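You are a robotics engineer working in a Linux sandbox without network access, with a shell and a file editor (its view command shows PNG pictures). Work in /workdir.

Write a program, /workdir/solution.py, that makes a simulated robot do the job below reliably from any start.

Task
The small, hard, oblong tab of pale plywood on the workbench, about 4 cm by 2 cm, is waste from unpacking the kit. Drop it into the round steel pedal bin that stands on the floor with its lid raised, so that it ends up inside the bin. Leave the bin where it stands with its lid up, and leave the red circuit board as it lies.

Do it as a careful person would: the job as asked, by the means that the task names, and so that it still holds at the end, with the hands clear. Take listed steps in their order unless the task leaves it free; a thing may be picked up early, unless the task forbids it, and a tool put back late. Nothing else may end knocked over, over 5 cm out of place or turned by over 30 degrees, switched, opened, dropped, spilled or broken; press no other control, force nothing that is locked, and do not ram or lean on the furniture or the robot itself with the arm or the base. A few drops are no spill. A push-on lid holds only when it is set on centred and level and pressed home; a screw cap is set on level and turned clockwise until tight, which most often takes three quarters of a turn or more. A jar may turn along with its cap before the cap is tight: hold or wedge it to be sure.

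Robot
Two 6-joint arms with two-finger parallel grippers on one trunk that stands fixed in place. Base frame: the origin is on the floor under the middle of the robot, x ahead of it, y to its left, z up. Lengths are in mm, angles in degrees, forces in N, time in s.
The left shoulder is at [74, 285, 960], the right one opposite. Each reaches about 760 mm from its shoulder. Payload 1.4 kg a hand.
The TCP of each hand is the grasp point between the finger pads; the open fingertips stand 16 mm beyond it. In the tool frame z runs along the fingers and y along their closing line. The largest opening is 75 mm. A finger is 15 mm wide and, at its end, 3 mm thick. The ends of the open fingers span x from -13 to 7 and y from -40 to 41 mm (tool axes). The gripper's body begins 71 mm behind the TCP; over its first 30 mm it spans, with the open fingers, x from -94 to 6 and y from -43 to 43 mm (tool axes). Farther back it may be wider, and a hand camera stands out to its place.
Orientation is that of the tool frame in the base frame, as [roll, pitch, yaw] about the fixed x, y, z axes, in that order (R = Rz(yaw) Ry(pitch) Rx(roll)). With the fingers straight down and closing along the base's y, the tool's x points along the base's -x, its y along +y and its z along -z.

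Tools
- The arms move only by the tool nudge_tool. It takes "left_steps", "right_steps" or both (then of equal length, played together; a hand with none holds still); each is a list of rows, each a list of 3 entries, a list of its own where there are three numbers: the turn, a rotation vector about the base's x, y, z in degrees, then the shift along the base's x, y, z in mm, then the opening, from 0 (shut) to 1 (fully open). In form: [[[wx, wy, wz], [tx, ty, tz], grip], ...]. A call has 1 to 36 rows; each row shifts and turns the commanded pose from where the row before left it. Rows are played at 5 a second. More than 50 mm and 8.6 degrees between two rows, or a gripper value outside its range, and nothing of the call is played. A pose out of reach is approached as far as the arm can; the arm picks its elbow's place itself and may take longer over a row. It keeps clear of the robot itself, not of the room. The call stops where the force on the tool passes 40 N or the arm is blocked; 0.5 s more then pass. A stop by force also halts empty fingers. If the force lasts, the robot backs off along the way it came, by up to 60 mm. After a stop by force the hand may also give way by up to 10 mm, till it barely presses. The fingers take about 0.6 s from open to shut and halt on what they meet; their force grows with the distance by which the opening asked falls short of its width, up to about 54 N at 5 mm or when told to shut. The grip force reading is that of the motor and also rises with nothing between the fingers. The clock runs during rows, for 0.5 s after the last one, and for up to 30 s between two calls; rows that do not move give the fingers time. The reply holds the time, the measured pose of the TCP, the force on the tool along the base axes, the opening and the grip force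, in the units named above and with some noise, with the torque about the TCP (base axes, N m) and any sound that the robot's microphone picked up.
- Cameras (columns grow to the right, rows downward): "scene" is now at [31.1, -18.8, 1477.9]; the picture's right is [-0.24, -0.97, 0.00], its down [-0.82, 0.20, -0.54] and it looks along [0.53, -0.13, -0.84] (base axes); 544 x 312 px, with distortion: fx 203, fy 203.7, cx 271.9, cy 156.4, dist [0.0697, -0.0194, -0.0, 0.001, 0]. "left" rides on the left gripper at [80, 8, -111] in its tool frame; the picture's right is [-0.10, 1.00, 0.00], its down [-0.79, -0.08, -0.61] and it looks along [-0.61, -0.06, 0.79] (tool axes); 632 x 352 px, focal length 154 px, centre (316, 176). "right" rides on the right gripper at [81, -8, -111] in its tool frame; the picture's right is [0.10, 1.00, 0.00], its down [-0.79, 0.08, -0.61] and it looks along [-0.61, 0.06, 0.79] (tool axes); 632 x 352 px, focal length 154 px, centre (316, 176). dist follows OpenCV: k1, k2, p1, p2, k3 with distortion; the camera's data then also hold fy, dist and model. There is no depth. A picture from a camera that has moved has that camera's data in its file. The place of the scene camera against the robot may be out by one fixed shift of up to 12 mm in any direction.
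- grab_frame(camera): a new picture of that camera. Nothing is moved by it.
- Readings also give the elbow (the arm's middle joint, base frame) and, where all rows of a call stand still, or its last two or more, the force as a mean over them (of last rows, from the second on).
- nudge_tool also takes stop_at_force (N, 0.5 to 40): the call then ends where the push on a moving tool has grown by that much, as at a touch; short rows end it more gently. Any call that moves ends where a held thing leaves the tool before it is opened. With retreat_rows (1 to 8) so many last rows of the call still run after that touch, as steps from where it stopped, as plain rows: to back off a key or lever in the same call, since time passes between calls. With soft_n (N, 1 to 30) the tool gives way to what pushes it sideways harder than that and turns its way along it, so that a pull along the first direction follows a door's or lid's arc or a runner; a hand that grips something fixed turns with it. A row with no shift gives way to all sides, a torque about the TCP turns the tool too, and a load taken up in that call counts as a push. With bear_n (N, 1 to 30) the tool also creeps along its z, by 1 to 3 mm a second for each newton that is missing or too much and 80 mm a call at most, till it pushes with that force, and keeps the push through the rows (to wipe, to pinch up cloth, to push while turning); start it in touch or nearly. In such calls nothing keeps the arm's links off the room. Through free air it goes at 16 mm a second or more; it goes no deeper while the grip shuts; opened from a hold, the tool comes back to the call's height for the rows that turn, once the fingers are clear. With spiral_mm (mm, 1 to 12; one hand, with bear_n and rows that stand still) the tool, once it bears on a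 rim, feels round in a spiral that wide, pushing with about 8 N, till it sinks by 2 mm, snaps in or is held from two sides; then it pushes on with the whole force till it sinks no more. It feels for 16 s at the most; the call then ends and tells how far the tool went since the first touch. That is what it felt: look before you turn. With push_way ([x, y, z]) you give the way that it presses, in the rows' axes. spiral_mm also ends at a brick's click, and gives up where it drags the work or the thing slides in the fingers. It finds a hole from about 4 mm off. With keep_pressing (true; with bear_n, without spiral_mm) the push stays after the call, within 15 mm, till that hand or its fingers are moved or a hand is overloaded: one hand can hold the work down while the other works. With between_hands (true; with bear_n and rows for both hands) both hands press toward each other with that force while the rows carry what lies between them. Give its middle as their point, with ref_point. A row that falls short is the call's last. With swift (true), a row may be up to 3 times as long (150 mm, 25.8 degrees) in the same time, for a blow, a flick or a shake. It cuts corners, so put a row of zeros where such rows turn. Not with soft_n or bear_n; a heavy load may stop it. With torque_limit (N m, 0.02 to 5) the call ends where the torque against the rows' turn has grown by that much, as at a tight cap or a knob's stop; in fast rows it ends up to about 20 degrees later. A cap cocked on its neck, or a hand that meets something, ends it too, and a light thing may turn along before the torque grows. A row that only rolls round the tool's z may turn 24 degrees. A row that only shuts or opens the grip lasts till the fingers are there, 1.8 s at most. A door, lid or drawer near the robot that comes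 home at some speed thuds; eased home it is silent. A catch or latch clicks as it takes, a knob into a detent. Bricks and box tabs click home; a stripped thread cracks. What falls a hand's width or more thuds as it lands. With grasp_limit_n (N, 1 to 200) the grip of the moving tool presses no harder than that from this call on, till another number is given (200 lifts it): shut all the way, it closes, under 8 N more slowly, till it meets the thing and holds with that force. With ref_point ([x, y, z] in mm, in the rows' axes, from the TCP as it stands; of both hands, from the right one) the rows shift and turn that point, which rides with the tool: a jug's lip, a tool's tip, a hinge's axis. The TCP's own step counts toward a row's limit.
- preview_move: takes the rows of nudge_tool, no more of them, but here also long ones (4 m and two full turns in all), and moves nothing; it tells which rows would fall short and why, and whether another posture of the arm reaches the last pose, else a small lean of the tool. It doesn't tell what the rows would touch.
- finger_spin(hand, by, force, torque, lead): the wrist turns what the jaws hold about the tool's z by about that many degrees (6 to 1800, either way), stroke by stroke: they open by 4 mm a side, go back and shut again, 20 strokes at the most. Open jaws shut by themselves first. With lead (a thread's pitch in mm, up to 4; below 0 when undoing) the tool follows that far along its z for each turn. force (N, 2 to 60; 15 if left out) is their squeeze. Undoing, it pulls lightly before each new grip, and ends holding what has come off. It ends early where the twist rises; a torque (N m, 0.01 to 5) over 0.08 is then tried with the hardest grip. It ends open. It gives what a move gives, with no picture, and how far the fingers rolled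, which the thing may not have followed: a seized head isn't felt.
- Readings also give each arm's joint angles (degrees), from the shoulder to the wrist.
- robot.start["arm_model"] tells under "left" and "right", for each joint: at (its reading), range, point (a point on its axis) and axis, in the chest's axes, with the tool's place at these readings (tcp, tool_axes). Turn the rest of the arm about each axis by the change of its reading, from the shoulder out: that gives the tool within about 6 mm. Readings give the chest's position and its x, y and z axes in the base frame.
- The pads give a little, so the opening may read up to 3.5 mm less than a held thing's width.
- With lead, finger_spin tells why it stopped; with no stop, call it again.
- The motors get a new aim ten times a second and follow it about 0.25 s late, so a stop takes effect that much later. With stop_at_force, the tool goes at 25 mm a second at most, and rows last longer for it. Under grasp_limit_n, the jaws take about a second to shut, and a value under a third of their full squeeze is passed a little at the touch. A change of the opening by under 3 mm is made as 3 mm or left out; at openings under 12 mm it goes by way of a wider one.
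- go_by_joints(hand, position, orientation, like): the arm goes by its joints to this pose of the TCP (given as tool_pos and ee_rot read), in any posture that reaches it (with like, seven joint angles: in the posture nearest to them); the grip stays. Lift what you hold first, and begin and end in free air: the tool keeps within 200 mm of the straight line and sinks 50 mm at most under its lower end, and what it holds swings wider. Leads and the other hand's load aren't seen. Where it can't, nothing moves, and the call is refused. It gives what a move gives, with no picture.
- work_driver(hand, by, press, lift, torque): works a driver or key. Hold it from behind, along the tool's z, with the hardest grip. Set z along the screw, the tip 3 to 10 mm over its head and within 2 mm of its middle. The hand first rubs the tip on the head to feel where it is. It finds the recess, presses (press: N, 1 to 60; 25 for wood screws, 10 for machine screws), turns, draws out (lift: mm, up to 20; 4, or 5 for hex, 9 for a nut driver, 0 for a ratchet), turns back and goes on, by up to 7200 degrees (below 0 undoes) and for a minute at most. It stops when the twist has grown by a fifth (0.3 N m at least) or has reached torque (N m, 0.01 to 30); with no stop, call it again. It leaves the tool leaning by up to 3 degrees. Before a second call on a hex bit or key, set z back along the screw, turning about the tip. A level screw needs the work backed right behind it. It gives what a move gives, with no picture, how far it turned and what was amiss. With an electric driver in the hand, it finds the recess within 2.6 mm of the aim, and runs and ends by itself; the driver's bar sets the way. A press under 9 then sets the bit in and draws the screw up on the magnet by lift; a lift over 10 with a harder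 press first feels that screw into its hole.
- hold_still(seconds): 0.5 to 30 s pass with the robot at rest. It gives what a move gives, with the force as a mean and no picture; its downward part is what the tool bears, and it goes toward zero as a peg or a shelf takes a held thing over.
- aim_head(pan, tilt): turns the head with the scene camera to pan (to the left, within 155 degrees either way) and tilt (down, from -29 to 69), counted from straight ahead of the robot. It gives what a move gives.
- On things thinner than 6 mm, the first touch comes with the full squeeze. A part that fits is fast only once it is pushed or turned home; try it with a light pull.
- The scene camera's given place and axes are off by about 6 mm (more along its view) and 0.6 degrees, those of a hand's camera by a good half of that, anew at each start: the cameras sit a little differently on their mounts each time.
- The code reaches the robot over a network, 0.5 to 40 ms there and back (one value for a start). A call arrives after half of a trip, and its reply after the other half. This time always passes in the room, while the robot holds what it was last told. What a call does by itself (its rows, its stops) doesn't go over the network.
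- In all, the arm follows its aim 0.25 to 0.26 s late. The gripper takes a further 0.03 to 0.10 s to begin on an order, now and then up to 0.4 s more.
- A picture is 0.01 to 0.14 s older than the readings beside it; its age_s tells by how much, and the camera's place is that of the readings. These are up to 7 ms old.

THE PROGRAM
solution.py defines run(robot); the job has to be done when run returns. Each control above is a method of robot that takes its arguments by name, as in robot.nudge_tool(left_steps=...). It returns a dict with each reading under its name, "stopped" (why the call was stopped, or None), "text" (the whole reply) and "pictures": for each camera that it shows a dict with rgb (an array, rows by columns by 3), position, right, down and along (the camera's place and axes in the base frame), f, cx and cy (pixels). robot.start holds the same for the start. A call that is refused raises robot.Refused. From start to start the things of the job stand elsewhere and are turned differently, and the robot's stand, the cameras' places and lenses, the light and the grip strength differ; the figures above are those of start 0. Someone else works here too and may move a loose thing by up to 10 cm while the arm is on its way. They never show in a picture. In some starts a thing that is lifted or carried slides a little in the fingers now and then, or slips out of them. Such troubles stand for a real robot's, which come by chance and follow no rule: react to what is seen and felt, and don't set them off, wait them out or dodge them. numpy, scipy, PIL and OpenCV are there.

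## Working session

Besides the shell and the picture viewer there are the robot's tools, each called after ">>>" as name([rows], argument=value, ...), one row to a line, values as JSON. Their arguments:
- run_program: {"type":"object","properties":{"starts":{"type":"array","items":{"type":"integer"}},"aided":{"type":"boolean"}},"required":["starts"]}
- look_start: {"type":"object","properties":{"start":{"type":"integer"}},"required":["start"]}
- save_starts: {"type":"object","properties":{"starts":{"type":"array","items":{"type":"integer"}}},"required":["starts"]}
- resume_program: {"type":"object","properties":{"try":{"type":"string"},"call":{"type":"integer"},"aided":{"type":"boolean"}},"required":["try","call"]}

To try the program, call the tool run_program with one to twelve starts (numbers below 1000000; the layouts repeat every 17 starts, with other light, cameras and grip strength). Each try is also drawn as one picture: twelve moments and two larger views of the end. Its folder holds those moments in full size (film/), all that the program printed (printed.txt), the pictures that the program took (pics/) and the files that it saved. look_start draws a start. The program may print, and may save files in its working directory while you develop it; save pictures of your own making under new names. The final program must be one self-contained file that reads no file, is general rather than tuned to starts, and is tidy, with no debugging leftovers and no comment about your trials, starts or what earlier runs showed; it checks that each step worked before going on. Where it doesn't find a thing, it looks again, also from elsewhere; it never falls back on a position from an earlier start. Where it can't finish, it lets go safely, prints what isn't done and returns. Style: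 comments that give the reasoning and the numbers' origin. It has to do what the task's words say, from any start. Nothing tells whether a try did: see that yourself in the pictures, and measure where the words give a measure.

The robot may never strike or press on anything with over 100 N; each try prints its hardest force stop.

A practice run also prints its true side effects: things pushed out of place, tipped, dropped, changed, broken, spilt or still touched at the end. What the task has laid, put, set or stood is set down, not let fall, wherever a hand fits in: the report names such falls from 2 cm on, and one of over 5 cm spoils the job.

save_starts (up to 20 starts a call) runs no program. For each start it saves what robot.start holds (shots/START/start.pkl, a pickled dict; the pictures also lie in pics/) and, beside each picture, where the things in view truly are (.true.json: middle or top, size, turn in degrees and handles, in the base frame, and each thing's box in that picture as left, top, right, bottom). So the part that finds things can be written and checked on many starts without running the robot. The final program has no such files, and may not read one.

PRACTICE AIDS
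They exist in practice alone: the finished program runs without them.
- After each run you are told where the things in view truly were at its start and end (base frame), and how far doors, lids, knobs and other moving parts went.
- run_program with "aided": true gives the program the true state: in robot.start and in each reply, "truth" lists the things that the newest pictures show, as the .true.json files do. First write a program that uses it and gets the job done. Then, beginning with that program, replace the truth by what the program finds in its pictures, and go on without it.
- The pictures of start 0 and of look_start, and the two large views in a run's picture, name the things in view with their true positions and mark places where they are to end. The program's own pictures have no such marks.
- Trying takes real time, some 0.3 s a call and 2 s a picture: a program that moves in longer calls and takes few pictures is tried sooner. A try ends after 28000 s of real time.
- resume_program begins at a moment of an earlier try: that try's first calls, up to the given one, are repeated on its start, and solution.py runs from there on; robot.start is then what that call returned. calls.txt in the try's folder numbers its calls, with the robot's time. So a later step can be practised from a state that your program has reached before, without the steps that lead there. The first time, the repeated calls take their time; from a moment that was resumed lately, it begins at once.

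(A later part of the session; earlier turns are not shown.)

View /workdir/pics/big_scene.png

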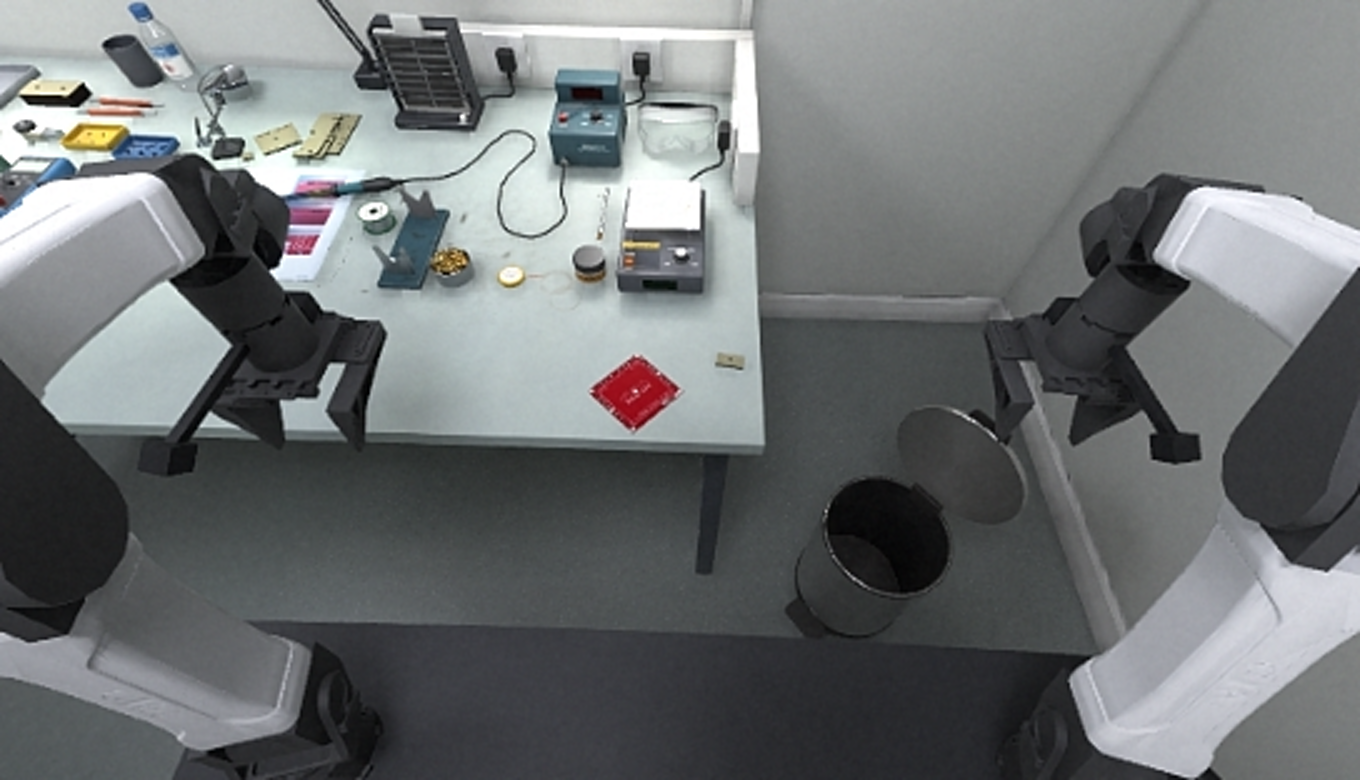

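View /workdir/pics/big_right.png

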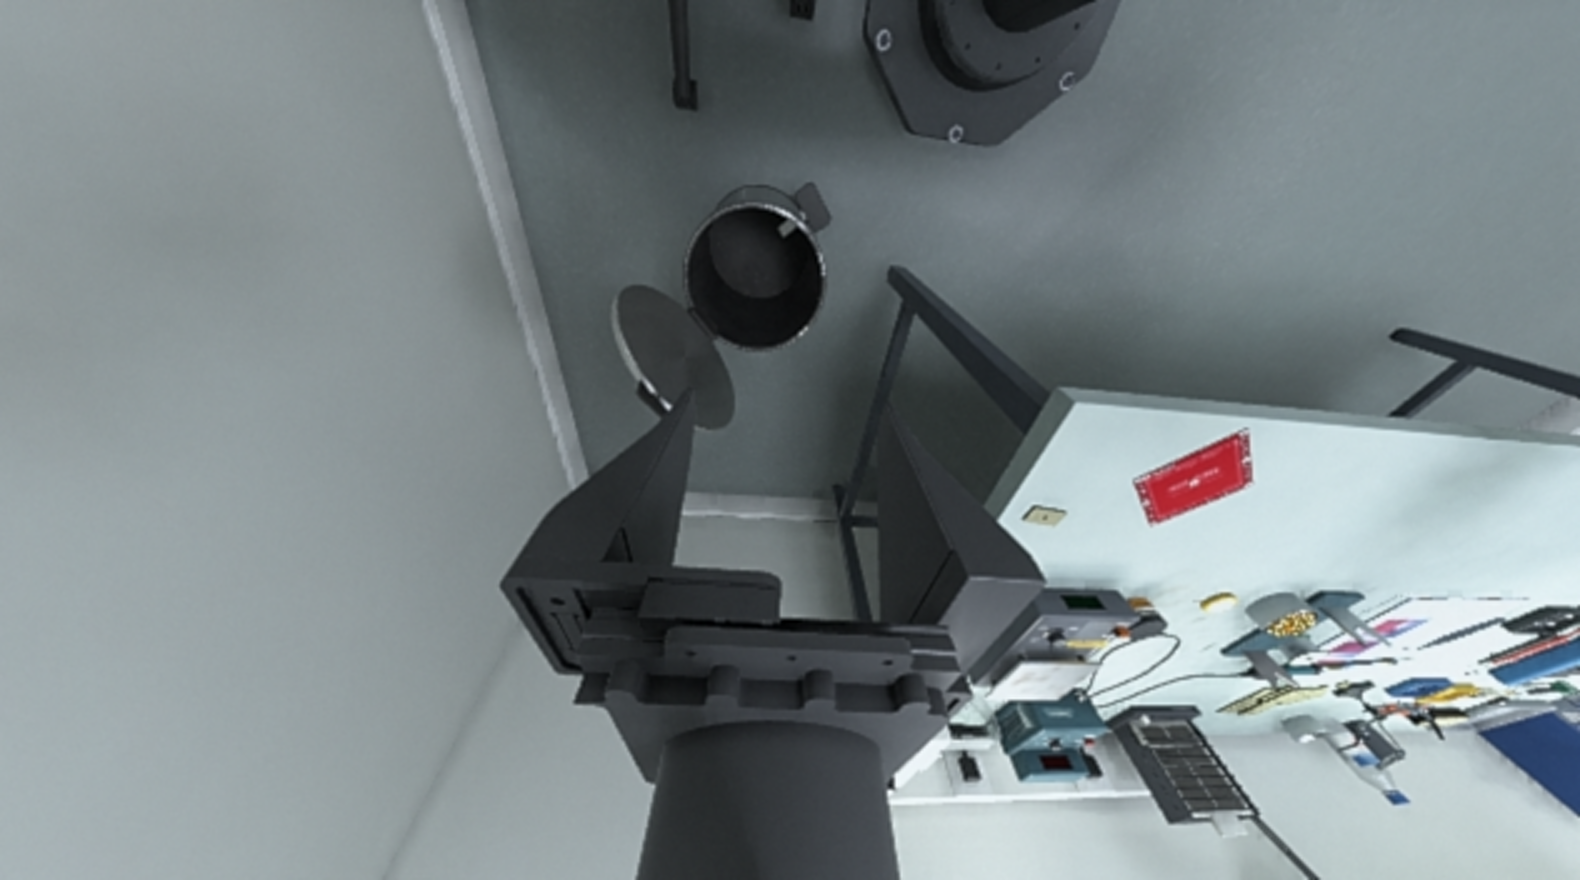

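```bash
cd /workdir && cat > common.py <<'E'
import pickle,json,glob,cv2
import numpy as np
from scipy.spatial.transform import Rotation as Rot
def load(s):
    d=pickle.load(open(f'shots/{s}/start.pkl','rb'))
    T={c:{t['name']:t for t in json.load(open(f'shots/{s}/pics/000_{c}.true.json'))['things']} for c in ['scene','left','right']}
    return d,T
def proj(p,X):
    X=np.atleast_2d(X).astype(float)-np.array(p['position'])
    z=X@np.array(p['along']);x=X@np.array(p['right'])/z;y=X@np.array(p['down'])/z
    if 'dist' in p:
        k1,k2,p1,p2,k3=p['dist'];r=x*x+y*y;g=1+k1*r+k2*r*r+k3*r**3
        x,y=x*g+2*p1*x*y+p2*(r+2*x*x),y*g+p1*(r+2*y*y)+2*p2*x*y
    return np.c_[p['f']*x+p['cx'],p.get('fy',p['f'])*y+p['cy']]
def ray(p,uv):
    uv=np.atleast_2d(uv).astype(float)
    K=np.array([[p['f'],0,p['cx']],[0,p.get('fy',p['f']),p['cy']],[0,0,1]])
    n=cv2.undistortPoints(uv[:,None],K,np.array(p.get('dist',np.zeros(5)),float))[:,0]
    return n[:,:1]*np.array(p['right'])+n[:,1:]*np.array(p['down'])+np.array(p['along'])
def onplane(p,uv,z):
    r=ray(p,uv);o=np.array(p['position'])
    return o+r*((z-o[2])/r[:,2:])
def fk(model,q):
    R=np.array(model['tool_axes']).T;p=np.array(model['tcp'],float)
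    pts=[np.array(x,float) for x in model['point']]
    for i in range(6,-1,-1):
        a=np.array(model['axis'][i],float)
        if not a.any(): continue
        M=Rot.from_rotvec(a/np.linalg.norm(a)*np.radians(q[i]-model['at'][i])).as_matrix()
        o=np.array(model['point'][i]);p=o+M@(p-o);R=M@R
        for j in range(i+1,7): pts[j]=o+M@(pts[j]-o)
    return p+[0,0,960],R,np.array(pts)+[0,0,960]
E
cat > e1.py <<'E'
from common import *
from scipy.optimize import least_squares
for s in range(17):
    d,T=load(s);out=[]
    for c in ['scene','right','left']:
        for n in ['plywood spacer']:
            t=T[c].get(n)
            if t and 'box' in t:
                b=t['box'];uv=[(b[0]+b[2])/2,(b[1]+b[3])/2]
                p=d['pictures'][c]
                r=ray(p,uv)[0];v=np.array(t['centre'])-p['position']
                out.append((c,np.round(onplane(p,uv,763)[0,:2]-t['centre'][:2]).tolist(),round(float(np.degrees(np.arccos(r@v/np.linalg.norm(r)/np.linalg.norm(v)))),1)))
    print(s,out)
d,T=load(0);m=d['arm_model']['right']
Rd=Rot.from_euler('xyz',[180,0,180],degrees=True).as_matrix()
lo,hi=np.array(m['range']).T;lo[2]=-1e-3;hi[2]=1e-3
def ik(p,R):
    def f(q):
        a,b,_=fk(m,q);return np.r_[a-p,200*Rot.from_matrix(b@R.T).as_rotvec()]
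    r=least_squares(f,m['at'],bounds=(lo,hi));return r.x,np.linalg.norm(r.fun)
for xy in [(355,-350),(397,-164),(450,-330),(530,-380),(600,-450)]:
    for z in [800,700,600,500,450,400]:
        q,e=ik(np.r_[xy,z],Rd);print(xy,z,q.round(),round(e,1),fk(m,q)[2][3].round())
for xy in [(571,-53),(440,39),(400,-27),(620,60),(650,0)]:
    for z in [950,860,776]:
        q,e=ik(np.r_[xy,z],Rd);print(xy,z,q.round(),round(e,1))
E
python3 e1.py
```

```text
0 [('scene', [-3.0, -7.0], 0.5), ('left', [16.0, -20.0], 2.5)]
1 [('scene', [1.0, -3.0], 0.2), ('right', [-0.0, -24.0], 2.1), ('left', [-7.0, 17.0], 0.9)]
2 [('scene', [8.0, 5.0], 0.6), ('right', [-19.0, -5.0], 2.0), ('left', [10.0, 3.0], 1.1)]
3 [('scene', [4.0, -8.0], 0.6), ('right', [1.0, 6.0], 0.6), ('left', [-1.0, -8.0], 0.5)]
4 [('scene', [7.0, 15.0], 1.1), ('right', [31.0, 31.0], 2.7), ('left', [2.0, -40.0], 2.3)]
5 [('scene', [-1.0, 3.0], 0.2), ('right', [-15.0, -19.0], 1.8), ('left', [38.0, 34.0], 5.1)]
6 [('scene', [-5.0, 4.0], 0.3), ('right', [-11.0, -8.0], 0.8), ('left', [30.0, -3.0], 2.7)]
7 [('scene', [-7.0, -7.0], 0.6), ('right', [20.0, -5.0], 2.4), ('left', [1.0, 5.0], 0.4)]
8 [('scene', [12.0, -5.0], 0.8), ('right', [11.0, -3.0], 1.2), ('left', [-41.0, 2.0], 4.0)]
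9 [('scene', [4.0, 11.0], 0.8), ('left', [-8.0, -9.0], 1.7)]
10 [('scene', [9.0, -3.0], 0.7), ('right', [7.0, 1.0], 0.8), ('left', [-1.0, -1.0], 0.2)]
11 [('scene', [6.0, -6.0], 0.5), ('right', [-16.0, -3.0], 1.3), ('left', [-27.0, 54.0], 3.1)]
12 [('scene', [9.0, -9.0], 0.8), ('left', [-1.0, 1.0], 0.1)]
13 [('scene', [16.0, -2.0], 0.9), ('right', [23.0, 24.0], 2.7), ('left', [41.0, 3.0], 3.7)]
14 [('scene', [11.0, -9.0], 0.9), ('right', [-4.0, -3.0], 0.3), ('left', [-3.0, 9.0], 0.5)]
15 [('scene', [1.0, 6.0], 0.5), ('right', [6.0, 6.0], 0.9), ('left', [-10.0, -10.0], 2.1)]
16 [('scene', [2.0, 0.0], 0.2), ('right', [-16.0, -11.0], 1.0), ('left', [7.0, -40.0], 2.1)]
(355, -350) 800 [ -8.  28.   0. 114.  39.  90.  -8.] 0.0 [ 201. -321. 1194.]
(355, -350) 700 [ -8.  44.   0. 116.  20.  90.  -8.] 0.0 [ 261. -330. 1150.]
(355, -350) 600 [ -8.  64.   0. 110.   6.  90.  -8.] 0.0 [ 314. -337. 1077.]
(355, -350) 500 [-8. 84.  0. 96. -0. 90. -8.] 0.0 [ 340. -341.  985.]
(355, -350) 450 [-8. 95.  0. 85. -0. 90. -8.] 0.0 [ 340. -341.  935.]
(355, -350) 400 [ -8. 107.   0.  71.   2.  90.  -8.] 0.0 [ 329. -340.  883.]
(397, -164) 800 [20. 39.  0. 95. 46. 90. 20.] 0.0 [ 235. -238. 1166.]
(397, -164) 700 [20. 52.  0. 97. 30. 90. 20.] 0.0 [ 276. -223. 1121.]
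(397, -164) 600 [20. 70.  0. 91. 19. 90. 20.] 0.0 [ 312. -210. 1052.]
(397, -164) 500 [20. 90.  0. 76. 15. 90. 20.] 0.0 [ 327. -204.  962.]
(397, -164) 450 [ 20. 101.   0.  63.  16.  90.  20.] 0.0 [ 323. -206.  909.]
(397, -164) 400 [ 20. 115.   0.  44.  21.  90.  20.] 0.8 [ 304. -213.  847.]
(450, -330) 800 [-4. 45.  0. 84. 51. 90. -4.] 0.0 [ 266. -314. 1147.]
(450, -330) 700 [-4. 57.  0. 87. 36. 90. -4.] 0.0 [ 301. -317. 1103.]
(450, -330) 600 [-4. 74.  0. 80. 26. 90. -4.] 0.0 [ 333. -319. 1034.]
(450, -330) 500 [-4. 94.  0. 63. 23. 90. -4.] 0.0 [ 343. -319.  942.]
(450, -330) 450 [ -4. 107.   0.  47.  26.  90.  -4.] 0.0 [ 332. -319.  883.]
(450, -330) 400 [ -4. 118.   0.  34.  26.  90.  -4.] 10.9 [ 313. -318.  836.]
(530, -380) 800 [-9. 69.  0. 39. 72. 90. -9.] 1.6 [ 323. -341. 1056.]
(530, -380) 700 [-9. 78.  0. 42. 59. 90. -9.] 0.1 [ 335. -343. 1013.]
(530, -380) 600 [-9. 94.  0. 33. 52. 90. -9.] 3.6 [ 340. -344.  942.]
(530, -380) 500 [ -9. 112.   0.  19.  45.  90.  -9.] 19.8 [ 322. -341.  863.]
(530, -380) 450 [ -9. 117.   0.  18.  37.  90.  -9.] 34.8 [ 312. -339.  839.]
(530, -380) 400 [ -9. 118.   0.  27.  25.  90.  -9.] 55.4 [ 310. -339.  836.]
(600, -450) 800 [-14.  80.   0.  16.  74.  90. -15.] 46.6 [ 331. -369. 1005.]
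(600, -450) 700 [-14.  91.   0.  16.  64.  90. -15.] 42.6 [ 335. -371.  957.]
(600, -450) 600 [-14. 101.   0.  15.  52.  90. -15.] 50.3 [ 330. -369.  908.]
(600, -450) 500 [-14. 112.   0.  15.  38.  90. -15.] 70.0 [ 317. -366.  862.]
(600, -450) 450 [-15. 116.   0.  16.  30.  89. -15.] 84.7 [ 308. -364.  842.]
(600, -450) 400 [-15. 118.   0.  22.  21.  89. -15.] 104.0 [ 305. -364.  836.]
(571, -53) 950 [24. 64.  0. 17. 82. 90. 25.] 76.9
(571, -53) 860 [24. 73.  0. 18. 76. 90. 25.] 57.4
(571, -53) 776 [24. 81.  0. 19. 69. 90. 25.] 47.6
(440, 39) 950 [38. 60.  0. 24. 88. 90. 39.] 39.1
(440, 39) 860 [39. 70.  0. 23. 83. 90. 39.] 17.8
(440, 39) 776 [39. 77.  0. 26. 74. 90. 39.] 8.3
(400, -27) 950 [35. 48.  0. 44. 87. 90. 35.] 5.7
(400, -27) 860 [35. 50.  0. 61. 69. 90. 35.] 0.0
(400, -27) 776 [35. 55.  0. 70. 54. 90. 35.] 0.0
(620, 60) 950 [31. 68.  0. 15. 68. 90. 34.] 132.9
(620, 60) 860 [31. 76.  0. 15. 63. 90. 33.] 116.1
(620, 60) 776 [31. 84.  0. 15. 57. 90. 33.] 107.7
(650, 0) 950 [25. 68.  0. 15. 68. 90. 28.] 132.1
(650, 0) 860 [25. 76.  0. 16. 63. 90. 27.] 115.1
(650, 0) 776 [25. 84.  0. 16. 57. 90. 27.] 106.7
```

```bash
cd /workdir && cat > solution.py <<'E'
import numpy as np, pickle
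from scipy.optimize import least_squares
from scipy.spatial.transform import Rotation as Rot

def hand_frame(heading, lean):
    s,c=np.sin(np.radians(lean)),np.cos(np.radians(lean))
    return Rot.from_euler('z',heading,degrees=True).as_matrix()@np.array([[-c,0,s],[0,1,0],[-s,0,-c]])

class Bot:
    def __init__(s,robot):
        s.r=robot; s.last=robot.start; s.grip={'left':1.0,'right':1.0}; s.log=[]
        s.model=robot.start['arm_model']['right']; s.chest=np.array(robot.start['chest position'])
    def pose(s,h='right'):
        return np.array(s.last[h+'_tool_pos']),Rot.from_euler('xyz',s.last[h+'_ee_rot'],degrees=True).as_matrix()
    def note(s,tag,rep):
        if 'right_tool_pos' in rep: s.last=rep
        print(tag,'t',rep.get('t'),rep.get('right_tool_pos'),rep.get('right_ee_rot'),'F',rep.get('right_contact_force'),rep.get('right_torque'),'w',rep.get('right_grip_width'),rep.get('right_grasp_force'),rep.get('right_joint angles'),rep.get('stopped'),list(rep.get('pictures',{})))
        s.log.append((tag,rep)); return rep
    def step(s,tag,d,w=(0,0,0),h='right',grip=None,mm=35,deg=7,rest=0,**kw):
        if grip is not None: s.grip[h]=grip
        d=np.array(d,float);w=np.array(w,float)
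        n=int(max(1,np.ceil(np.linalg.norm(d)/mm),np.ceil(np.linalg.norm(w)/deg)))
        rows=[[(w/n).tolist(),(d/n).tolist(),s.grip[h]]]*n+[[[0,0,0],[0,0,0],s.grip[h]]]*rest
        return s.note(tag,s.r.nudge_tool(**{h+'_steps':rows},**kw))
    def go(s,tag,p,R=None,h='right',**kw):
        p0,R0=s.pose(h)
        w=np.zeros(3) if R is None else Rot.from_matrix(R@R0.T).as_rotvec(degrees=True)
        print('   target',np.round(p,1),None if R is None else Rot.from_matrix(R).as_euler('xyz',degrees=True).round(1))
        return s.step(tag,np.array(p)-p0,w,h,**kw)
    def fk(s,q):
        m=s.model;R=np.array(m['tool_axes']).T;p=np.array(m['tcp'],float)
        for i in (6,5,4,3,1,0):
            a=np.array(m['axis'][i],float)
            M=Rot.from_rotvec(a/np.linalg.norm(a)*np.radians(q[i]-m['at'][i])).as_matrix()
            o=np.array(m['point'][i]);p=o+M@(p-o);R=M@R
        return p+s.chest,R
    def ik(s,p,R):
        lo,hi=np.array(s.model['range']).T;lo=lo+5;hi=hi-5;lo[2]=-1e-3;hi[2]=1e-3;lo[3]=40
        def f(q):
            a,b=s.fk(q);return np.r_[a-p,200*Rot.from_matrix(b@R.T).as_rotvec()]
        r=least_squares(f,np.clip(s.model['at'],lo+1e-4,hi-1e-4),bounds=(lo,hi),xtol=1e-4,ftol=1e-4);return r.x,np.linalg.norm(r.fun)

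def run(robot):
    b=Bot(robot)
    T={t['name']:t for t in robot.start['truth']}
    tab=np.array(T['plywood spacer']['centre']);al=T['plywood spacer']['yaw'];bin_=np.array(T['pedal bin']['centre'])
    try:
        p,_=b.pose('left')
        if p[1]<300: b.go('left',[300,350,max(p[2],960)],h='left')
        b.note('head',robot.aim_head(pan=-15,tilt=60))
        print(b.last['text'])
        head=np.degrees(np.arctan2(tab[1]+300,tab[0]-60))
        best=None
        for k in range(4):
            psi=(al+90*k-head+180)%360-180
            if abs(psi)>95: continue
            for lean in range(0,40,5):
                R=hand_frame(psi+head,lean)
                if b.ik(tab+[0,0,-2]-16*R[:,2],R)[1]<1 and b.ik(tab+[0,0,60]-16*R[:,2],R)[1]<1:
                    print(k,psi,lean)
                    c=lean+(k%2)*20
                    if best is None or c<best[0]: best=(c,R,k)
                    break
        _,R,k=best
        at=lambda h,back=0: np.r_[tab[:2],760+h]-16*R[:,2]-back*np.r_[np.cos(np.radians(head)),np.sin(np.radians(head)),0]
        b.go('hover',at(120,40),R)
        b.step('zero',[0,0,0],rest=2)
        b.go('hover2',at(60),R)
        b.go('hover2b',at(60),R)
        b.go('hover3',at(25),R,grip=0.8 if k%2 else 0.6)
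        b.step('touch',[0,0,-45],mm=3,stop_at_force=5)
        print(b.last['text'])
        b.note('hold',robot.hold_still(seconds=0.5))
        b.step('close',[0,0,0],grip=0,rest=3)
        b.step('lift',[0,0,40],mm=10)
        print(b.last['text'])
        b.note('scene',robot.grab_frame(camera='scene'))
        b.go('carry',np.r_[bin_[:2],830],hand_frame(0,15))
        b.note('scene',robot.grab_frame(camera='scene'))
        b.go('lower',np.r_[bin_[:2],650],hand_frame(0,15))
        b.go('lower',np.r_[bin_[:2],500],hand_frame(0,15))
        b.note('scene',robot.grab_frame(camera='scene'))
        b.step('open',[0,0,0],grip=1,rest=4)
        print(b.last['text'])
        b.go('up',np.r_[bin_[:2],830],hand_frame(0,15))
    finally:
        pickle.dump(b.log,open('log.pkl','wb'))
E
```

```text
(no output)
```

>>> run_program(starts=[1], aided=true)

```text
start 1: the program crashed; ended at 1 s after 1 calls; force stops 0; side effects: none; picture: runs/003_start1/film.png
truly, at the start (base frame, mm): plywood spacer middle [571.0, -53.0, 762.0], turned 82.0 degrees; pedal bin middle [475.0, -389.0, 172.0], turned -140.0 degrees; heater board middle [511.0, 86.0, 761.0], turned -43.0 degrees
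truly, at the end (base frame, mm): plywood spacer middle [571.0, -53.0, 762.0], turned 82.0 degrees; pedal bin middle [475.0, -389.0, 172.0], turned -140.0 degrees; heater board middle [511.0, 86.0, 761.0], turned -43.0 degrees
head t 1.2 [366.6, -371.3, 921.7] [179.7, 0.3, -179.4] F [-0.9, 0.1, -0.3] [0.02, -0.01, -0.01] w 75.1 0.0 [-11.6, 19.6, 0.0, 94.7, 65.4, 89.6, -12.1] None []
t: 1.2
left_tool_pos: [309.2, 372.1, 961.0]
left_ee_rot: [179.6, -0.5, -179.8]
left_contact_force: [0.1, 0.2, 0.1]
left_torque: [-0.03, 0.0, 0.0]
left_grip_width: 75.1
left_grasp_force: 0.1
left_joint angles: [-13.5, 7.1, 0.0, 101.5, 71.9, 90.5, -13.3]
left_elbow: [110.9, 312.2, 1221.9]
right_tool_pos: [366.6, -371.3, 921.7]
right_ee_rot: [179.7, 0.3, -179.4]
right_contact_force: [-0.9, 0.1, -0.3]
right_torque: [0.02, -0.01, -0.01]
right_grip_width: 75.1
right_grasp_force: 0.0
right_joint angles: [-11.6, 19.6, 0.0, 94.7, 65.4, 89.6, -12.1]
right_elbow: [167.1, -322.0, 1209.0]
chest position: [-0.1, 0.1, 960.0]
chest axes: [[1.0, 0.0, 0.0], [0.0, 1.0, 0.0], [0.0, 0.0, 1.0]]
head pan, tilt: [-15.0, 60.0]
Traceback (most recent call last):
  File "solution.py", line 64, in run
    _,R,k=best
    ^^^^^
TypeError: cannot unpack non-iterable NoneType object
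```

```bash
cd /workdir && cat > e2.py <<'E'
from common import *
from scipy.optimize import least_squares
d,T=load(1);m=d['arm_model']['right']
def hand_frame(heading, lean, side=0):
    s,c=np.sin(np.radians(lean)),np.cos(np.radians(lean))
    return Rot.from_euler('z',heading,degrees=True).as_matrix()@Rot.from_euler('x',side,degrees=True).as_matrix()@np.array([[-c,0,s],[0,1,0],[-s,0,-c]])
lo,hi=np.array(m['range']).T;lo[2]=-1e-3;hi[2]=1e-3;lo[3]=25;hi[4]=87
def reach(delta,lean,z,side=0):
    R=hand_frame(delta,lean,side)
    def f(q):
        a,b,_=fk(m,q);a=a+16*b[:,2]
        return np.r_[(a[0]-900)*0.01,a[1]+300,a[2]-z,400*Rot.from_matrix(b@R.T).as_rotvec()]
    r=least_squares(f,m['at'],bounds=(lo,hi),xtol=1e-5,ftol=1e-5);a,b,_=fk(m,r.x)
    return (a+16*b[:,2])[0]-60,r.x,np.linalg.norm(r.fun[1:])
for z in (760,820):
  print('z',z)
  for delta in (0,20,45,60,75,90,105):
    print(delta,[(l,int(reach(delta,l,z)[0])) for l in (-20,0,10,20,25,30,35,40,50)])
print(reach(0,30,760),reach(45,30,760),reach(75,30,760))
E
python3 e2.py
```

```text
z 760
0 [(-20, 263), (0, 360), (10, 408), (20, 455), (25, 477), (30, 505), (35, 523), (40, 546), (50, 586)]
20 [(-20, 270), (0, 364), (10, 407), (20, 452), (25, 474), (30, 495), (35, 517), (40, 537), (50, 575)]
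45 [(-20, 290), (0, 372), (10, 406), (20, 435), (25, 456), (30, 467), (35, 483), (40, 500), (50, 525)]
60 [(-20, 306), (0, 369), (10, 399), (20, 423), (25, 431), (30, 436), (35, 446), (40, 454), (50, 470)]
75 [(-20, 326), (0, 377), (10, 386), (20, 398), (25, 401), (30, 405), (35, 405), (40, 404), (50, 403)]
90 [(-20, 338), (0, 370), (10, 375), (20, 369), (25, 364), (30, 358), (35, 353), (40, 355), (50, 369)]
105 [(-20, 340), (0, 351), (10, 342), (20, 333), (25, 321), (30, 325), (35, 378), (40, 420), (50, 445)]
z 820
0 [(-20, 259), (0, 349), (10, 399), (20, 446), (25, 470), (30, 496), (35, 516), (40, 544), (50, 584)]
20 [(-20, 264), (0, 358), (10, 398), (20, 443), (25, 464), (30, 487), (35, 509), (40, 530), (50, 571)]
45 [(-20, 284), (0, 360), (10, 398), (20, 428), (25, 443), (30, 459), (35, 474), (40, 487), (50, 518)]
60 [(-20, 300), (0, 360), (10, 388), (20, 416), (25, 420), (30, 433), (35, 436), (40, 446), (50, 464)]
75 [(-20, 319), (0, 362), (10, 378), (20, 385), (25, 387), (30, 392), (35, 395), (40, 394), (50, 400)]
90 [(-20, 338), (0, 358), (10, 363), (20, 355), (25, 352), (30, 350), (35, 346), (40, 347), (50, 366)]
105 [(-20, 333), (0, 340), (10, 333), (20, 312), (25, 306), (30, 319), (35, 373), (40, 412), (50, 435)]
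(np.float64(505.565005624102), array([-9.71074251e-04,  4.51611827e+01, -9.90000000e-04,  9.29038396e+01,
        1.19308074e+01,  9.00041458e+01, -1.86169454e-03]), np.float64(0.02988157104597197)) (np.float64(467.31993170165924), array([-4.98134787e+00,  4.27199420e+01,  9.90050000e-04,  9.60531890e+01,
        2.08529624e+01,  6.74904310e+01, -4.58881443e+01]), np.float64(0.029140543248229685)) (np.float64(405.0394769729543), array([-7.45035088e+00,  3.92092712e+01,  9.90050000e-04,  1.01301041e+02,
        3.51426216e+01,  6.02912805e+01, -8.12993216e+01]), np.float64(0.044641684610924645))
```

```bash
cd /workdir && cat > e2.py <<'E'
from common import *
from scipy.optimize import least_squares
d,T=load(1);m=d['arm_model']['right']
def hand_frame(heading, lean, side=0):
    s,c=np.sin(np.radians(lean)),np.cos(np.radians(lean))
    return Rot.from_euler('z',heading,degrees=True).as_matrix()@Rot.from_euler('x',side,degrees=True).as_matrix()@np.array([[-c,0,s],[0,1,0],[-s,0,-c]])
J=[0,1,3,4,5,6]
lo,hi=np.array(m['range']).T;lo[3]=35;hi[4]=85
def reach(delta,lean,z,side=0):
    R=hand_frame(delta,lean,side)
    def f(q):
        a,b,_=fk(m,np.insert(q,2,0));a=a+16*b[:,2]
        return np.r_[(a[0]-900)*0.01,a[1]+300,a[2]-z,400*Rot.from_matrix(b@R.T).as_rotvec()]
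    r=least_squares(f,[0,60,50,50,90,-delta],bounds=(lo[J],hi[J]));a,b,_=fk(m,np.insert(r.x,2,0))
    return (a+16*b[:,2])[0]-60,r.x.round(),np.linalg.norm(r.fun[1:])
for z in (760,820):
  print('z',z)
  for delta in (0,20,45,60,75,90,105):
    print(delta,[(l,int(reach(delta,l,z)[0])) for l in (-20,0,10,20,25,30,35,40,50)])
print(reach(0,30,760),reach(45,30,760),reach(75,30,760))
E
python3 e2.py
python3 - <<'E'
s=open('/workdir/solution.py').read()
s=s.replace("""lo=lo+5;hi=hi-5;lo[2]=-1e-3;hi[2]=1e-3;lo[3]=40""","""lo=lo+5;hi=hi-5;lo[3]=40;J=[0,1,3,4,5,6];lo=lo[J];hi=hi[J]""")
s=s.replace("a,b=s.fk(q);return","a,b=s.fk(np.insert(q,2,0));return")
s=s.replace("np.clip(s.model['at'],lo+1e-4,hi-1e-4)","[0,60,60,50,90,0]")
open('/workdir/solution.py','w').write(s)
E
```

```text
z 760
0 [(-20, 391), (0, 480), (10, 524), (20, 570), (25, 593), (30, 615), (35, 637), (40, 657), (50, 695)]
20 [(-20, 398), (0, 482), (10, 524), (20, 567), (25, 588), (30, 609), (35, 630), (40, 649), (50, 685)]
45 [(-20, 427), (0, 492), (10, 524), (20, 556), (25, 572), (30, 587), (35, 602), (40, 616), (50, 643)]
60 [(-20, 449), (0, 500), (10, 524), (20, 546), (25, 556), (30, 566), (35, 576), (40, 585), (50, 602)]
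75 [(-20, 478), (0, 511), (10, 524), (20, 534), (25, 539), (30, 542), (35, 545), (40, 547), (50, 549)]
90 [(-20, 510), (0, 522), (10, 523), (20, 522), (25, 520), (30, 517), (35, 513), (40, 509), (50, 495)]
105 [(-20, 545), (0, 533), (10, 523), (20, 510), (25, 502), (30, 493), (35, 483), (40, 474), (50, 465)]
z 820
0 [(-20, 365), (0, 469), (10, 514), (20, 560), (25, 583), (30, 606), (35, 629), (40, 651), (50, 692)]
20 [(-20, 373), (0, 472), (10, 514), (20, 557), (25, 579), (30, 600), (35, 622), (40, 642), (50, 681)]
45 [(-20, 405), (0, 481), (10, 513), (20, 546), (25, 562), (30, 577), (35, 593), (40, 609), (50, 638)]
60 [(-20, 435), (0, 490), (10, 513), (20, 535), (25, 546), (30, 557), (35, 567), (40, 577), (50, 596)]
75 [(-20, 470), (0, 500), (10, 513), (20, 523), (25, 528), (30, 532), (35, 536), (40, 539), (50, 542)]
90 [(-20, 503), (0, 512), (10, 512), (20, 511), (25, 509), (30, 507), (35, 504), (40, 500), (50, 478)]
105 [(-20, 538), (0, 523), (10, 512), (20, 498), (25, 487), (30, 473), (35, 456), (40, 447), (50, 440)]
(np.float64(615.4684765621232), array([-0., 75., 35., 40., 90., -0.]), np.float64(0.01426721815763463)) (np.float64(587.4781489776333), array([ -4.,  74.,  35.,  50.,  68., -45.]), np.float64(0.01721182194479342)) (np.float64(542.8351829318782), array([ -6.,  74.,  35.,  66.,  60., -79.]), np.float64(0.021383860009527526))
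```

>>> run_program(starts=[1], aided=true)

```text
start 1: the program ran to its end; ended at 24 s after 18 calls; force stops 0; side effects: none; picture: runs/004_start1/film.png
truly, at the start (base frame, mm): plywood spacer middle [571.0, -53.0, 762.0], turned 82.0 degrees; pedal bin middle [475.0, -389.0, 172.0], turned -140.0 degrees; heater board middle [511.0, 86.0, 761.0], turned -43.0 degrees
truly, at the end (base frame, mm): plywood spacer middle [571.0, -53.0, 762.0], turned 82.0 degrees; pedal bin middle [475.0, -389.0, 172.0], turned -140.0 degrees; heater board middle [511.0, 86.0, 761.0], turned -43.0 degrees; pedal bin lid middle [570.0, -502.0, 474.0], turned to 94.0 degrees (shut 0.0, open 94.0)
truly, parts that move: hot plate dial turns from 0 (shut) to 240 (open) degrees: 0 at the start, 0 to 0 on the way, 0 at the end; pedal bin lid turns from 0 (shut) to 94 (open) degrees: 94 at the start, 94 to 94 on the way, 94 at the end
67.3, -61.8, 835.6]
right_ee_rot: [178.5, 34.5, -98.7]
right_contact_force: [-4.4, -1.3, -0.3]
right_torque: [0.01, -0.07, 0.01]
right_grip_width: 0.0
right_grasp_force: 46.1
right_joint angles: [19.7, 65.6, 0.0, 38.3, 59.3, 59.3, -57.4]
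right_elbow: [305.0, -212.0, 1068.8]
right joints allow a turn about the tool's z of: [20.0, -60.0]
chest position: [-0.1, 0.1, 960.0]
chest axes: [[1.0, 0.0, 0.0], [0.0, 1.0, 0.0], [0.0, 0.0, 1.0]]
head pan, tilt: [-15.0, 60.1]
scene t None None None F None None w None None None None ['scene']
   target [ 475. -389.  830.] [180.  15. 180.]
carry t 16.4 [473.6, -386.5, 826.5] [179.7, 14.7, -179.5] F [6.2, -2.4, -2.2] [0.05, 0.03, 0.11] w 0.0 45.9 [-11.9, 35.9, 0.0, 92.0, 37.8, 86.6, -12.0] None []
scene t None None None F None None w None None None None ['scene']
   target [ 475. -389.  650.] [180.  15. 180.]
lower t 18.1 [473.7, -388.7, 658.4] [180.0, 15.3, 179.7] F [-3.3, 0.3, 3.6] [0.0, 0.08, 0.07] w 0.0 46.1 [-12.2, 58.4, 0.0, 96.6, 10.0, 86.9, -11.4] None []
   target [ 475. -389.  500.] [180.  15. 180.]
lower t 19.6 [478.0, -390.6, 501.6] [180.0, 15.4, 179.7] F [-4.6, 0.7, 6.0] [-0.03, 0.03, 0.0] w 0.0 45.9 [-12.3, 88.8, 0.0, 75.9, 0.2, 86.9, -11.5] None []
scene t None None None F None None w None None None None ['scene']
open t 21.6 [479.7, -391.3, 500.7] [-179.8, 15.6, 179.6] F [-2.3, -0.8, 2.8] [0.0, -0.03, -0.01] w 75.1 0.1 [-12.3, 89.2, 0.0, 75.2, 0.4, 87.0, -11.5] None []
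t: 21.6
left_tool_pos: [309.2, 372.0, 961.0]
left_ee_rot: [179.6, -0.5, -179.8]
left_contact_force: [0.3, 1.1, -0.5]
left_mean force: [-0.22, 0.01, 0.09]
left_torque: [0.01, 0.01, 0.02]
left_grip_width: 75.1
left_grasp_force: 0.1
left_joint angles: [-13.5, 7.1, 0.0, 101.5, 71.9, 90.5, -13.3]
left_elbow: [110.9, 312.2, 1221.9]
right_tool_pos: [479.7, -391.3, 500.7]
right_ee_rot: [-179.8, 15.6, 179.6]
right_contact_force: [-2.3, -0.8, 2.8]
right_mean force: [-2.58, 0.9, 3.22]
right_torque: [0.0, -0.03, -0.01]
right_grip_width: 75.1
right_grasp_force: 0.1
right_joint angles: [-12.3, 89.2, 0.0, 75.2, 0.4, 87.0, -11.5]
right_elbow: [337.0, -360.0, 964.1]
right joints allow a turn about the tool's z of: [130.0, -110.0]
chest position: [-0.1, 0.1, 960.0]
chest axes: [[1.0, 0.0, 0.0], [0.0, 1.0, 0.0], [0.0, 0.0, 1.0]]
head pan, tilt: [-15.0, 60.1]
   target [ 475. -389.  830.] [180.  15. 180.]
up t 24.1 [468.3, -388.3, 818.8] [179.9, 13.8, 179.9] F [0.6, -0.6, -1.7] [-0.04, -0.06, -0.02] w 75.1 0.2 [-12.2, 36.3, 0.0, 93.3, 36.8, 87.0, -11.7] None []
```

```bash
cd /workdir && ls runs/004_start1 runs/004_start1/pics; grep -vE '^(left_|right_|chest|head pan|t:)' runs/004_start1/printed.txt | head -32; cat runs/004_start1/calls.txt | cut -c1-150 | head -8
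```

```text
runs/004_start1:
calls.txt
film
film.png
log.pkl
pics
printed.txt
solution.py

runs/004_start1/pics:
000_left.json
000_left.png
000_right.json
000_right.png
000_scene.json
000_scene.png
013_scene.json
013_scene.png
015_scene.json
015_scene.png
018_scene.json
018_scene.png
head t 1.2 [366.6, -371.3, 921.7] [179.7, 0.3, -179.4] F [-0.9, 0.1, -0.3] [0.02, -0.01, -0.01] w 75.1 0.0 [-11.6, 19.6, 0.0, 94.7, 65.4, 89.6, -12.1] None []
0 56.202458665865436 35
3 -33.797541334134564 30
   target [533.7 -79.5 893.1] [-180.   35.  -98.]
hover t 4.8 [535.7, -80.5, 898.2] [-179.3, 35.2, -98.0] F [2.1, -0.1, 0.9] [-0.02, 0.03, -0.01] w 75.1 0.0 [19.0, 48.2, 0.0, 57.1, 56.3, 59.5, -57.7] None []
zero t 5.9 [535.6, -80.6, 897.9] [-179.4, 35.2, -98.1] F [0.6, 0.1, 1.4] [-0.06, -0.07, 0.02] w 75.1 0.0 [19.0, 48.2, 0.0, 57.1, 56.3, 59.5, -57.6] None []
   target [569.7 -62.1 833.1] [-180.   35.  -98.]
hover2 t 7.0 [570.7, -63.5, 834.5] [-179.6, 35.1, -97.7] F [-15.3, -4.7, -0.1] [0.0, -0.1, -0.01] w 75.1 0.0 [19.5, 63.8, 0.0, 42.3, 55.6, 59.5, -57.6] None []
   target [569.7 -62.1 833.1] [-180.   35.  -98.]
hover2b t 7.7 [571.0, -61.2, 835.8] [-179.4, 35.2, -97.5] F [1.1, -0.6, 0.8] [-0.05, -0.02, 0.01] w 75.1 0.1 [19.7, 63.9, 0.0, 41.9, 55.8, 59.5, -57.5] None []
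   target [569.7 -62.1 798.1] [-180.   35.  -98.]
hover3 t 8.7 [569.9, -61.8, 799.3] [179.7, 34.9, -98.2] F [7.4, 1.5, 1.4] [-0.05, 0.05, 0.01] w 45.1 0.1 [19.7, 66.1, 0.0, 45.7, 50.4, 59.4, -57.4] None []
touch t 9.6 [565.6, -63.2, 795.7] [178.4, 34.3, -98.9] F [-7.7, -1.6, -0.7] [-0.03, -0.01, 0.04] w 45.1 0.0 [19.7, 66.4, 0.0, 45.7, 51.3, 59.4, -57.4] stopped in row 2 (right hand): the force on the tool changed by as much as was asked; the commanded pose now lies on the row's line, as far along as the tool got []
right joints allow a turn about the tool's z of: [30.0, -60.0]
stopped in row 2 (right hand): the force on the tool changed by as much as was asked; the commanded pose now lies on the row's line, as far along as the tool got
hold t 10.6 [566.4, -62.6, 796.3] [178.6, 34.4, -98.7] F [4.4, 2.3, 0.5] [-0.02, -0.01, 0.03] w 45.1 0.1 [19.7, 66.5, 0.0, 45.6, 51.2, 59.4, -57.4] None []
close t 12.1 [565.6, -62.5, 796.4] [178.3, 34.4, -98.9] F [1.7, -0.2, -0.2] [-0.05, -0.01, 0.02] w 0.0 46.1 [19.7, 66.4, 0.0, 45.6, 51.4, 59.3, -57.4] None []
lift t 13.4 [567.3, -61.8, 835.6] [178.5, 34.5, -98.7] F [-4.4, -1.3, -0.3] [0.01, -0.07, 0.01] w 0.0 46.1 [19.7, 65.6, 0.0, 38.3, 59.3, 59.3, -57.4] None []
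right joints allow a turn about the tool's z of: [20.0, -60.0]
scene t None None None F None None w None None None None ['scene']
   target [ 475. -389.  830.] [180.  15. 180.]
carry t 16.4 [473.6, -386.5, 826.5] [179.7, 14.7, -179.5] F [6.2, -2.4, -2.2] [0.05, 0.03, 0.11] w 0.0 45.9 [-11.9, 35.9, 0.0, 92.0, 37.8, 86.6, -12.0] None []
scene t None None None F None None w None None None None ['scene']
   target [ 475. -389.  650.] [180.  15. 180.]
lower t 18.1 [473.7, -388.7, 658.4] [180.0, 15.3, 179.7] F [-3.3, 0.3, 3.6] [0.0, 0.08, 0.07] w 0.0 46.1 [-12.2, 58.4, 0.0, 96.6, 10.0, 86.9, -11.4] None []
   target [ 475. -389.  500.] [180.  15. 180.]
lower t 19.6 [478.0, -390.6, 501.6] [180.0, 15.4, 179.7] F [-4.6, 0.7, 6.0] [-0.03, 0.03, 0.0] w 0.0 45.9 [-12.3, 88.8, 0.0, 75.9, 0.2, 86.9, -11.5] None []
scene t None None None F None None w None None None None ['scene']
open t 21.6 [479.7, -391.3, 500.7] [-179.8, 15.6, 179.6] F [-2.3, -0.8, 2.8] [0.0, -0.03, -0.01] w 75.1 0.1 [-12.3, 89.2, 0.0, 75.2, 0.4, 87.0, -11.5] None []
right joints allow a turn about the tool's z of: [130.0, -110.0]
   target [ 475. -389.  830.] [180.  15. 180.]
up t 24.1 [468.3, -388.3, 818.8] [179.9, 13.8, 179.9] F [0.6, -0.6, -1.7] [-0.04, -0.06, -0.02] w 75.1 0.2 [-12.2, 36.3, 0.0, 93.3, 36.8, 87.0, -11.7] None []
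1 1.2 s aim_head
2 4.8 s nudge_tool
3 5.9 s nudge_tool
4 7.0 s nudge_tool
5 7.7 s nudge_tool
6 8.7 s nudge_tool
7 9.6 s nudge_tool
8 10.6 s hold_still
```

View /workdir/runs/004_start1/film.png

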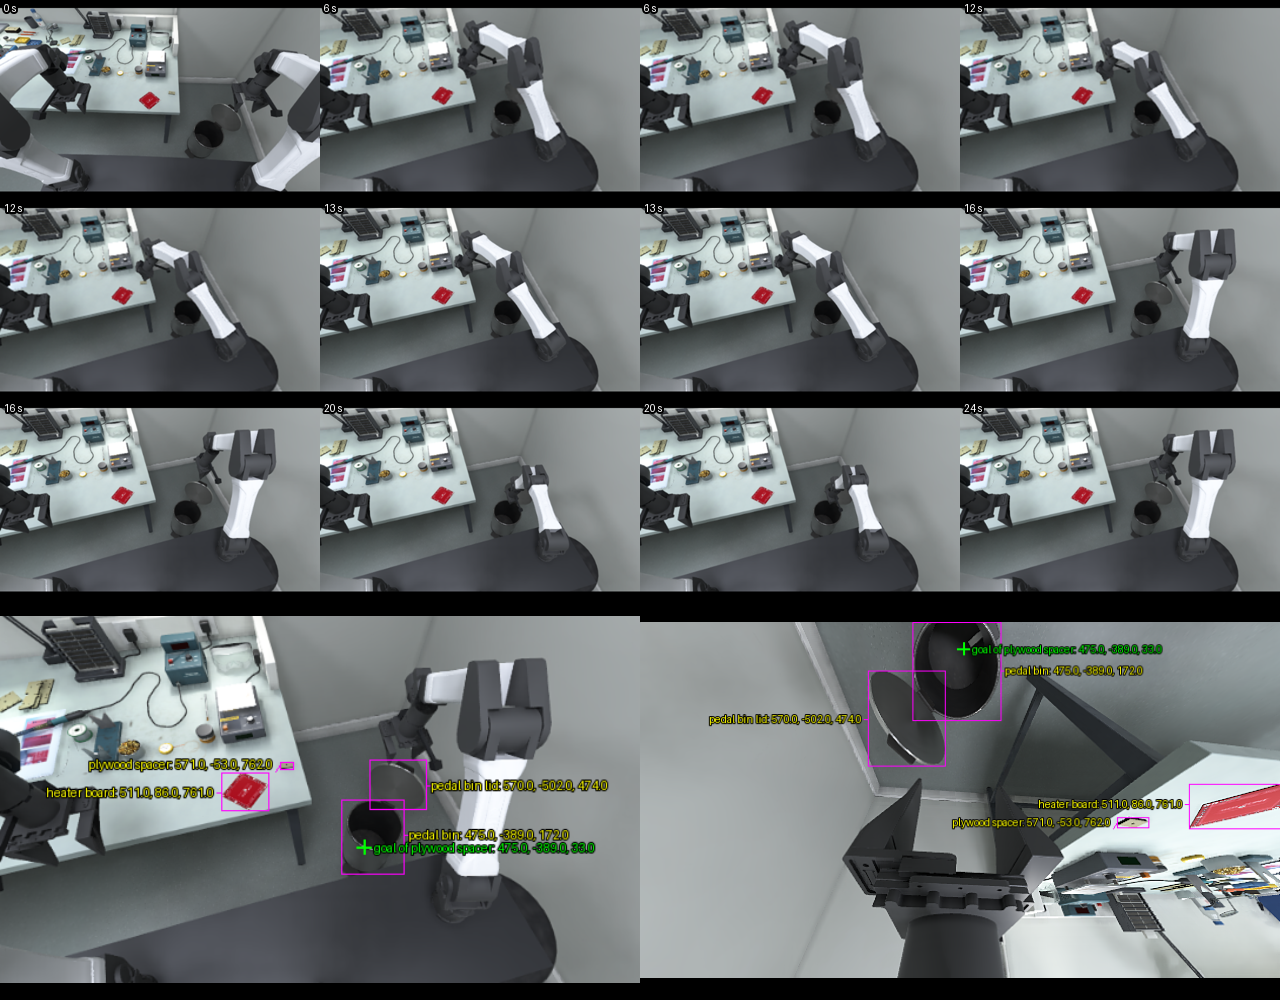

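```bash
cd /workdir && python3 - <<'E'
s=open('/workdir/solution.py').read()
i=s.index("        b.go('hover',at(120")
s=s[:i]+'''        shot=lambda c='right': b.log.append(('pic',robot.grab_frame(camera=c),b.last))
        b.go('hover',at(120,40),R);shot()
        b.go('hover2',at(60),R);shot()
        b.go('hover3',at(25),R,grip=0.9 if k%2 else 0.6);shot()
        b.step('touch',[0,0,0],rest=10,bear_n=4,push_way=[0,0,-1]);shot();shot('scene')
        print([l for l in b.last['text'].split('\\n') if not l.startswith(('left','chest','head'))][-6:])
        b.step('touch',[0,0,0],rest=5,bear_n=4,push_way=[0,0,-1])
        b.note('hold',robot.hold_still(seconds=0.5))
        b.step('close',[0,0,0],grip=0,rest=3);shot()
        b.step('lift',[0,0,40],mm=10);shot()
        b.go('carry',np.r_[bin_[:2],830],hand_frame(0,10));shot();shot('scene')
        b.go('lower',np.r_[bin_[:2],650],hand_frame(0,10));shot()
        b.go('lower',np.r_[bin_[:2],500],hand_frame(0,10));shot()
        b.step('open',[0,0,0],grip=1,rest=4);shot()
        print([l for l in b.last['text'].split('\\n') if not l.startswith(('left','chest','head','right'))])
        b.go('up',np.r_[bin_[:2],830],hand_frame(0,10))
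    finally:
        pickle.dump(b.log,open('log.pkl','wb'))
'''
s=s.replace("        print(b.last['text'])\n","").replace("        print('   target'","        0 and print('   target'")
s=s.replace(",rep.get('right_joint angles'),rep.get('stopped'),list(rep.get('pictures',{})))",",rep.get('stopped'))")
open('/workdir/solution.py','w').write(s)
E
```

```text
(no output)
```

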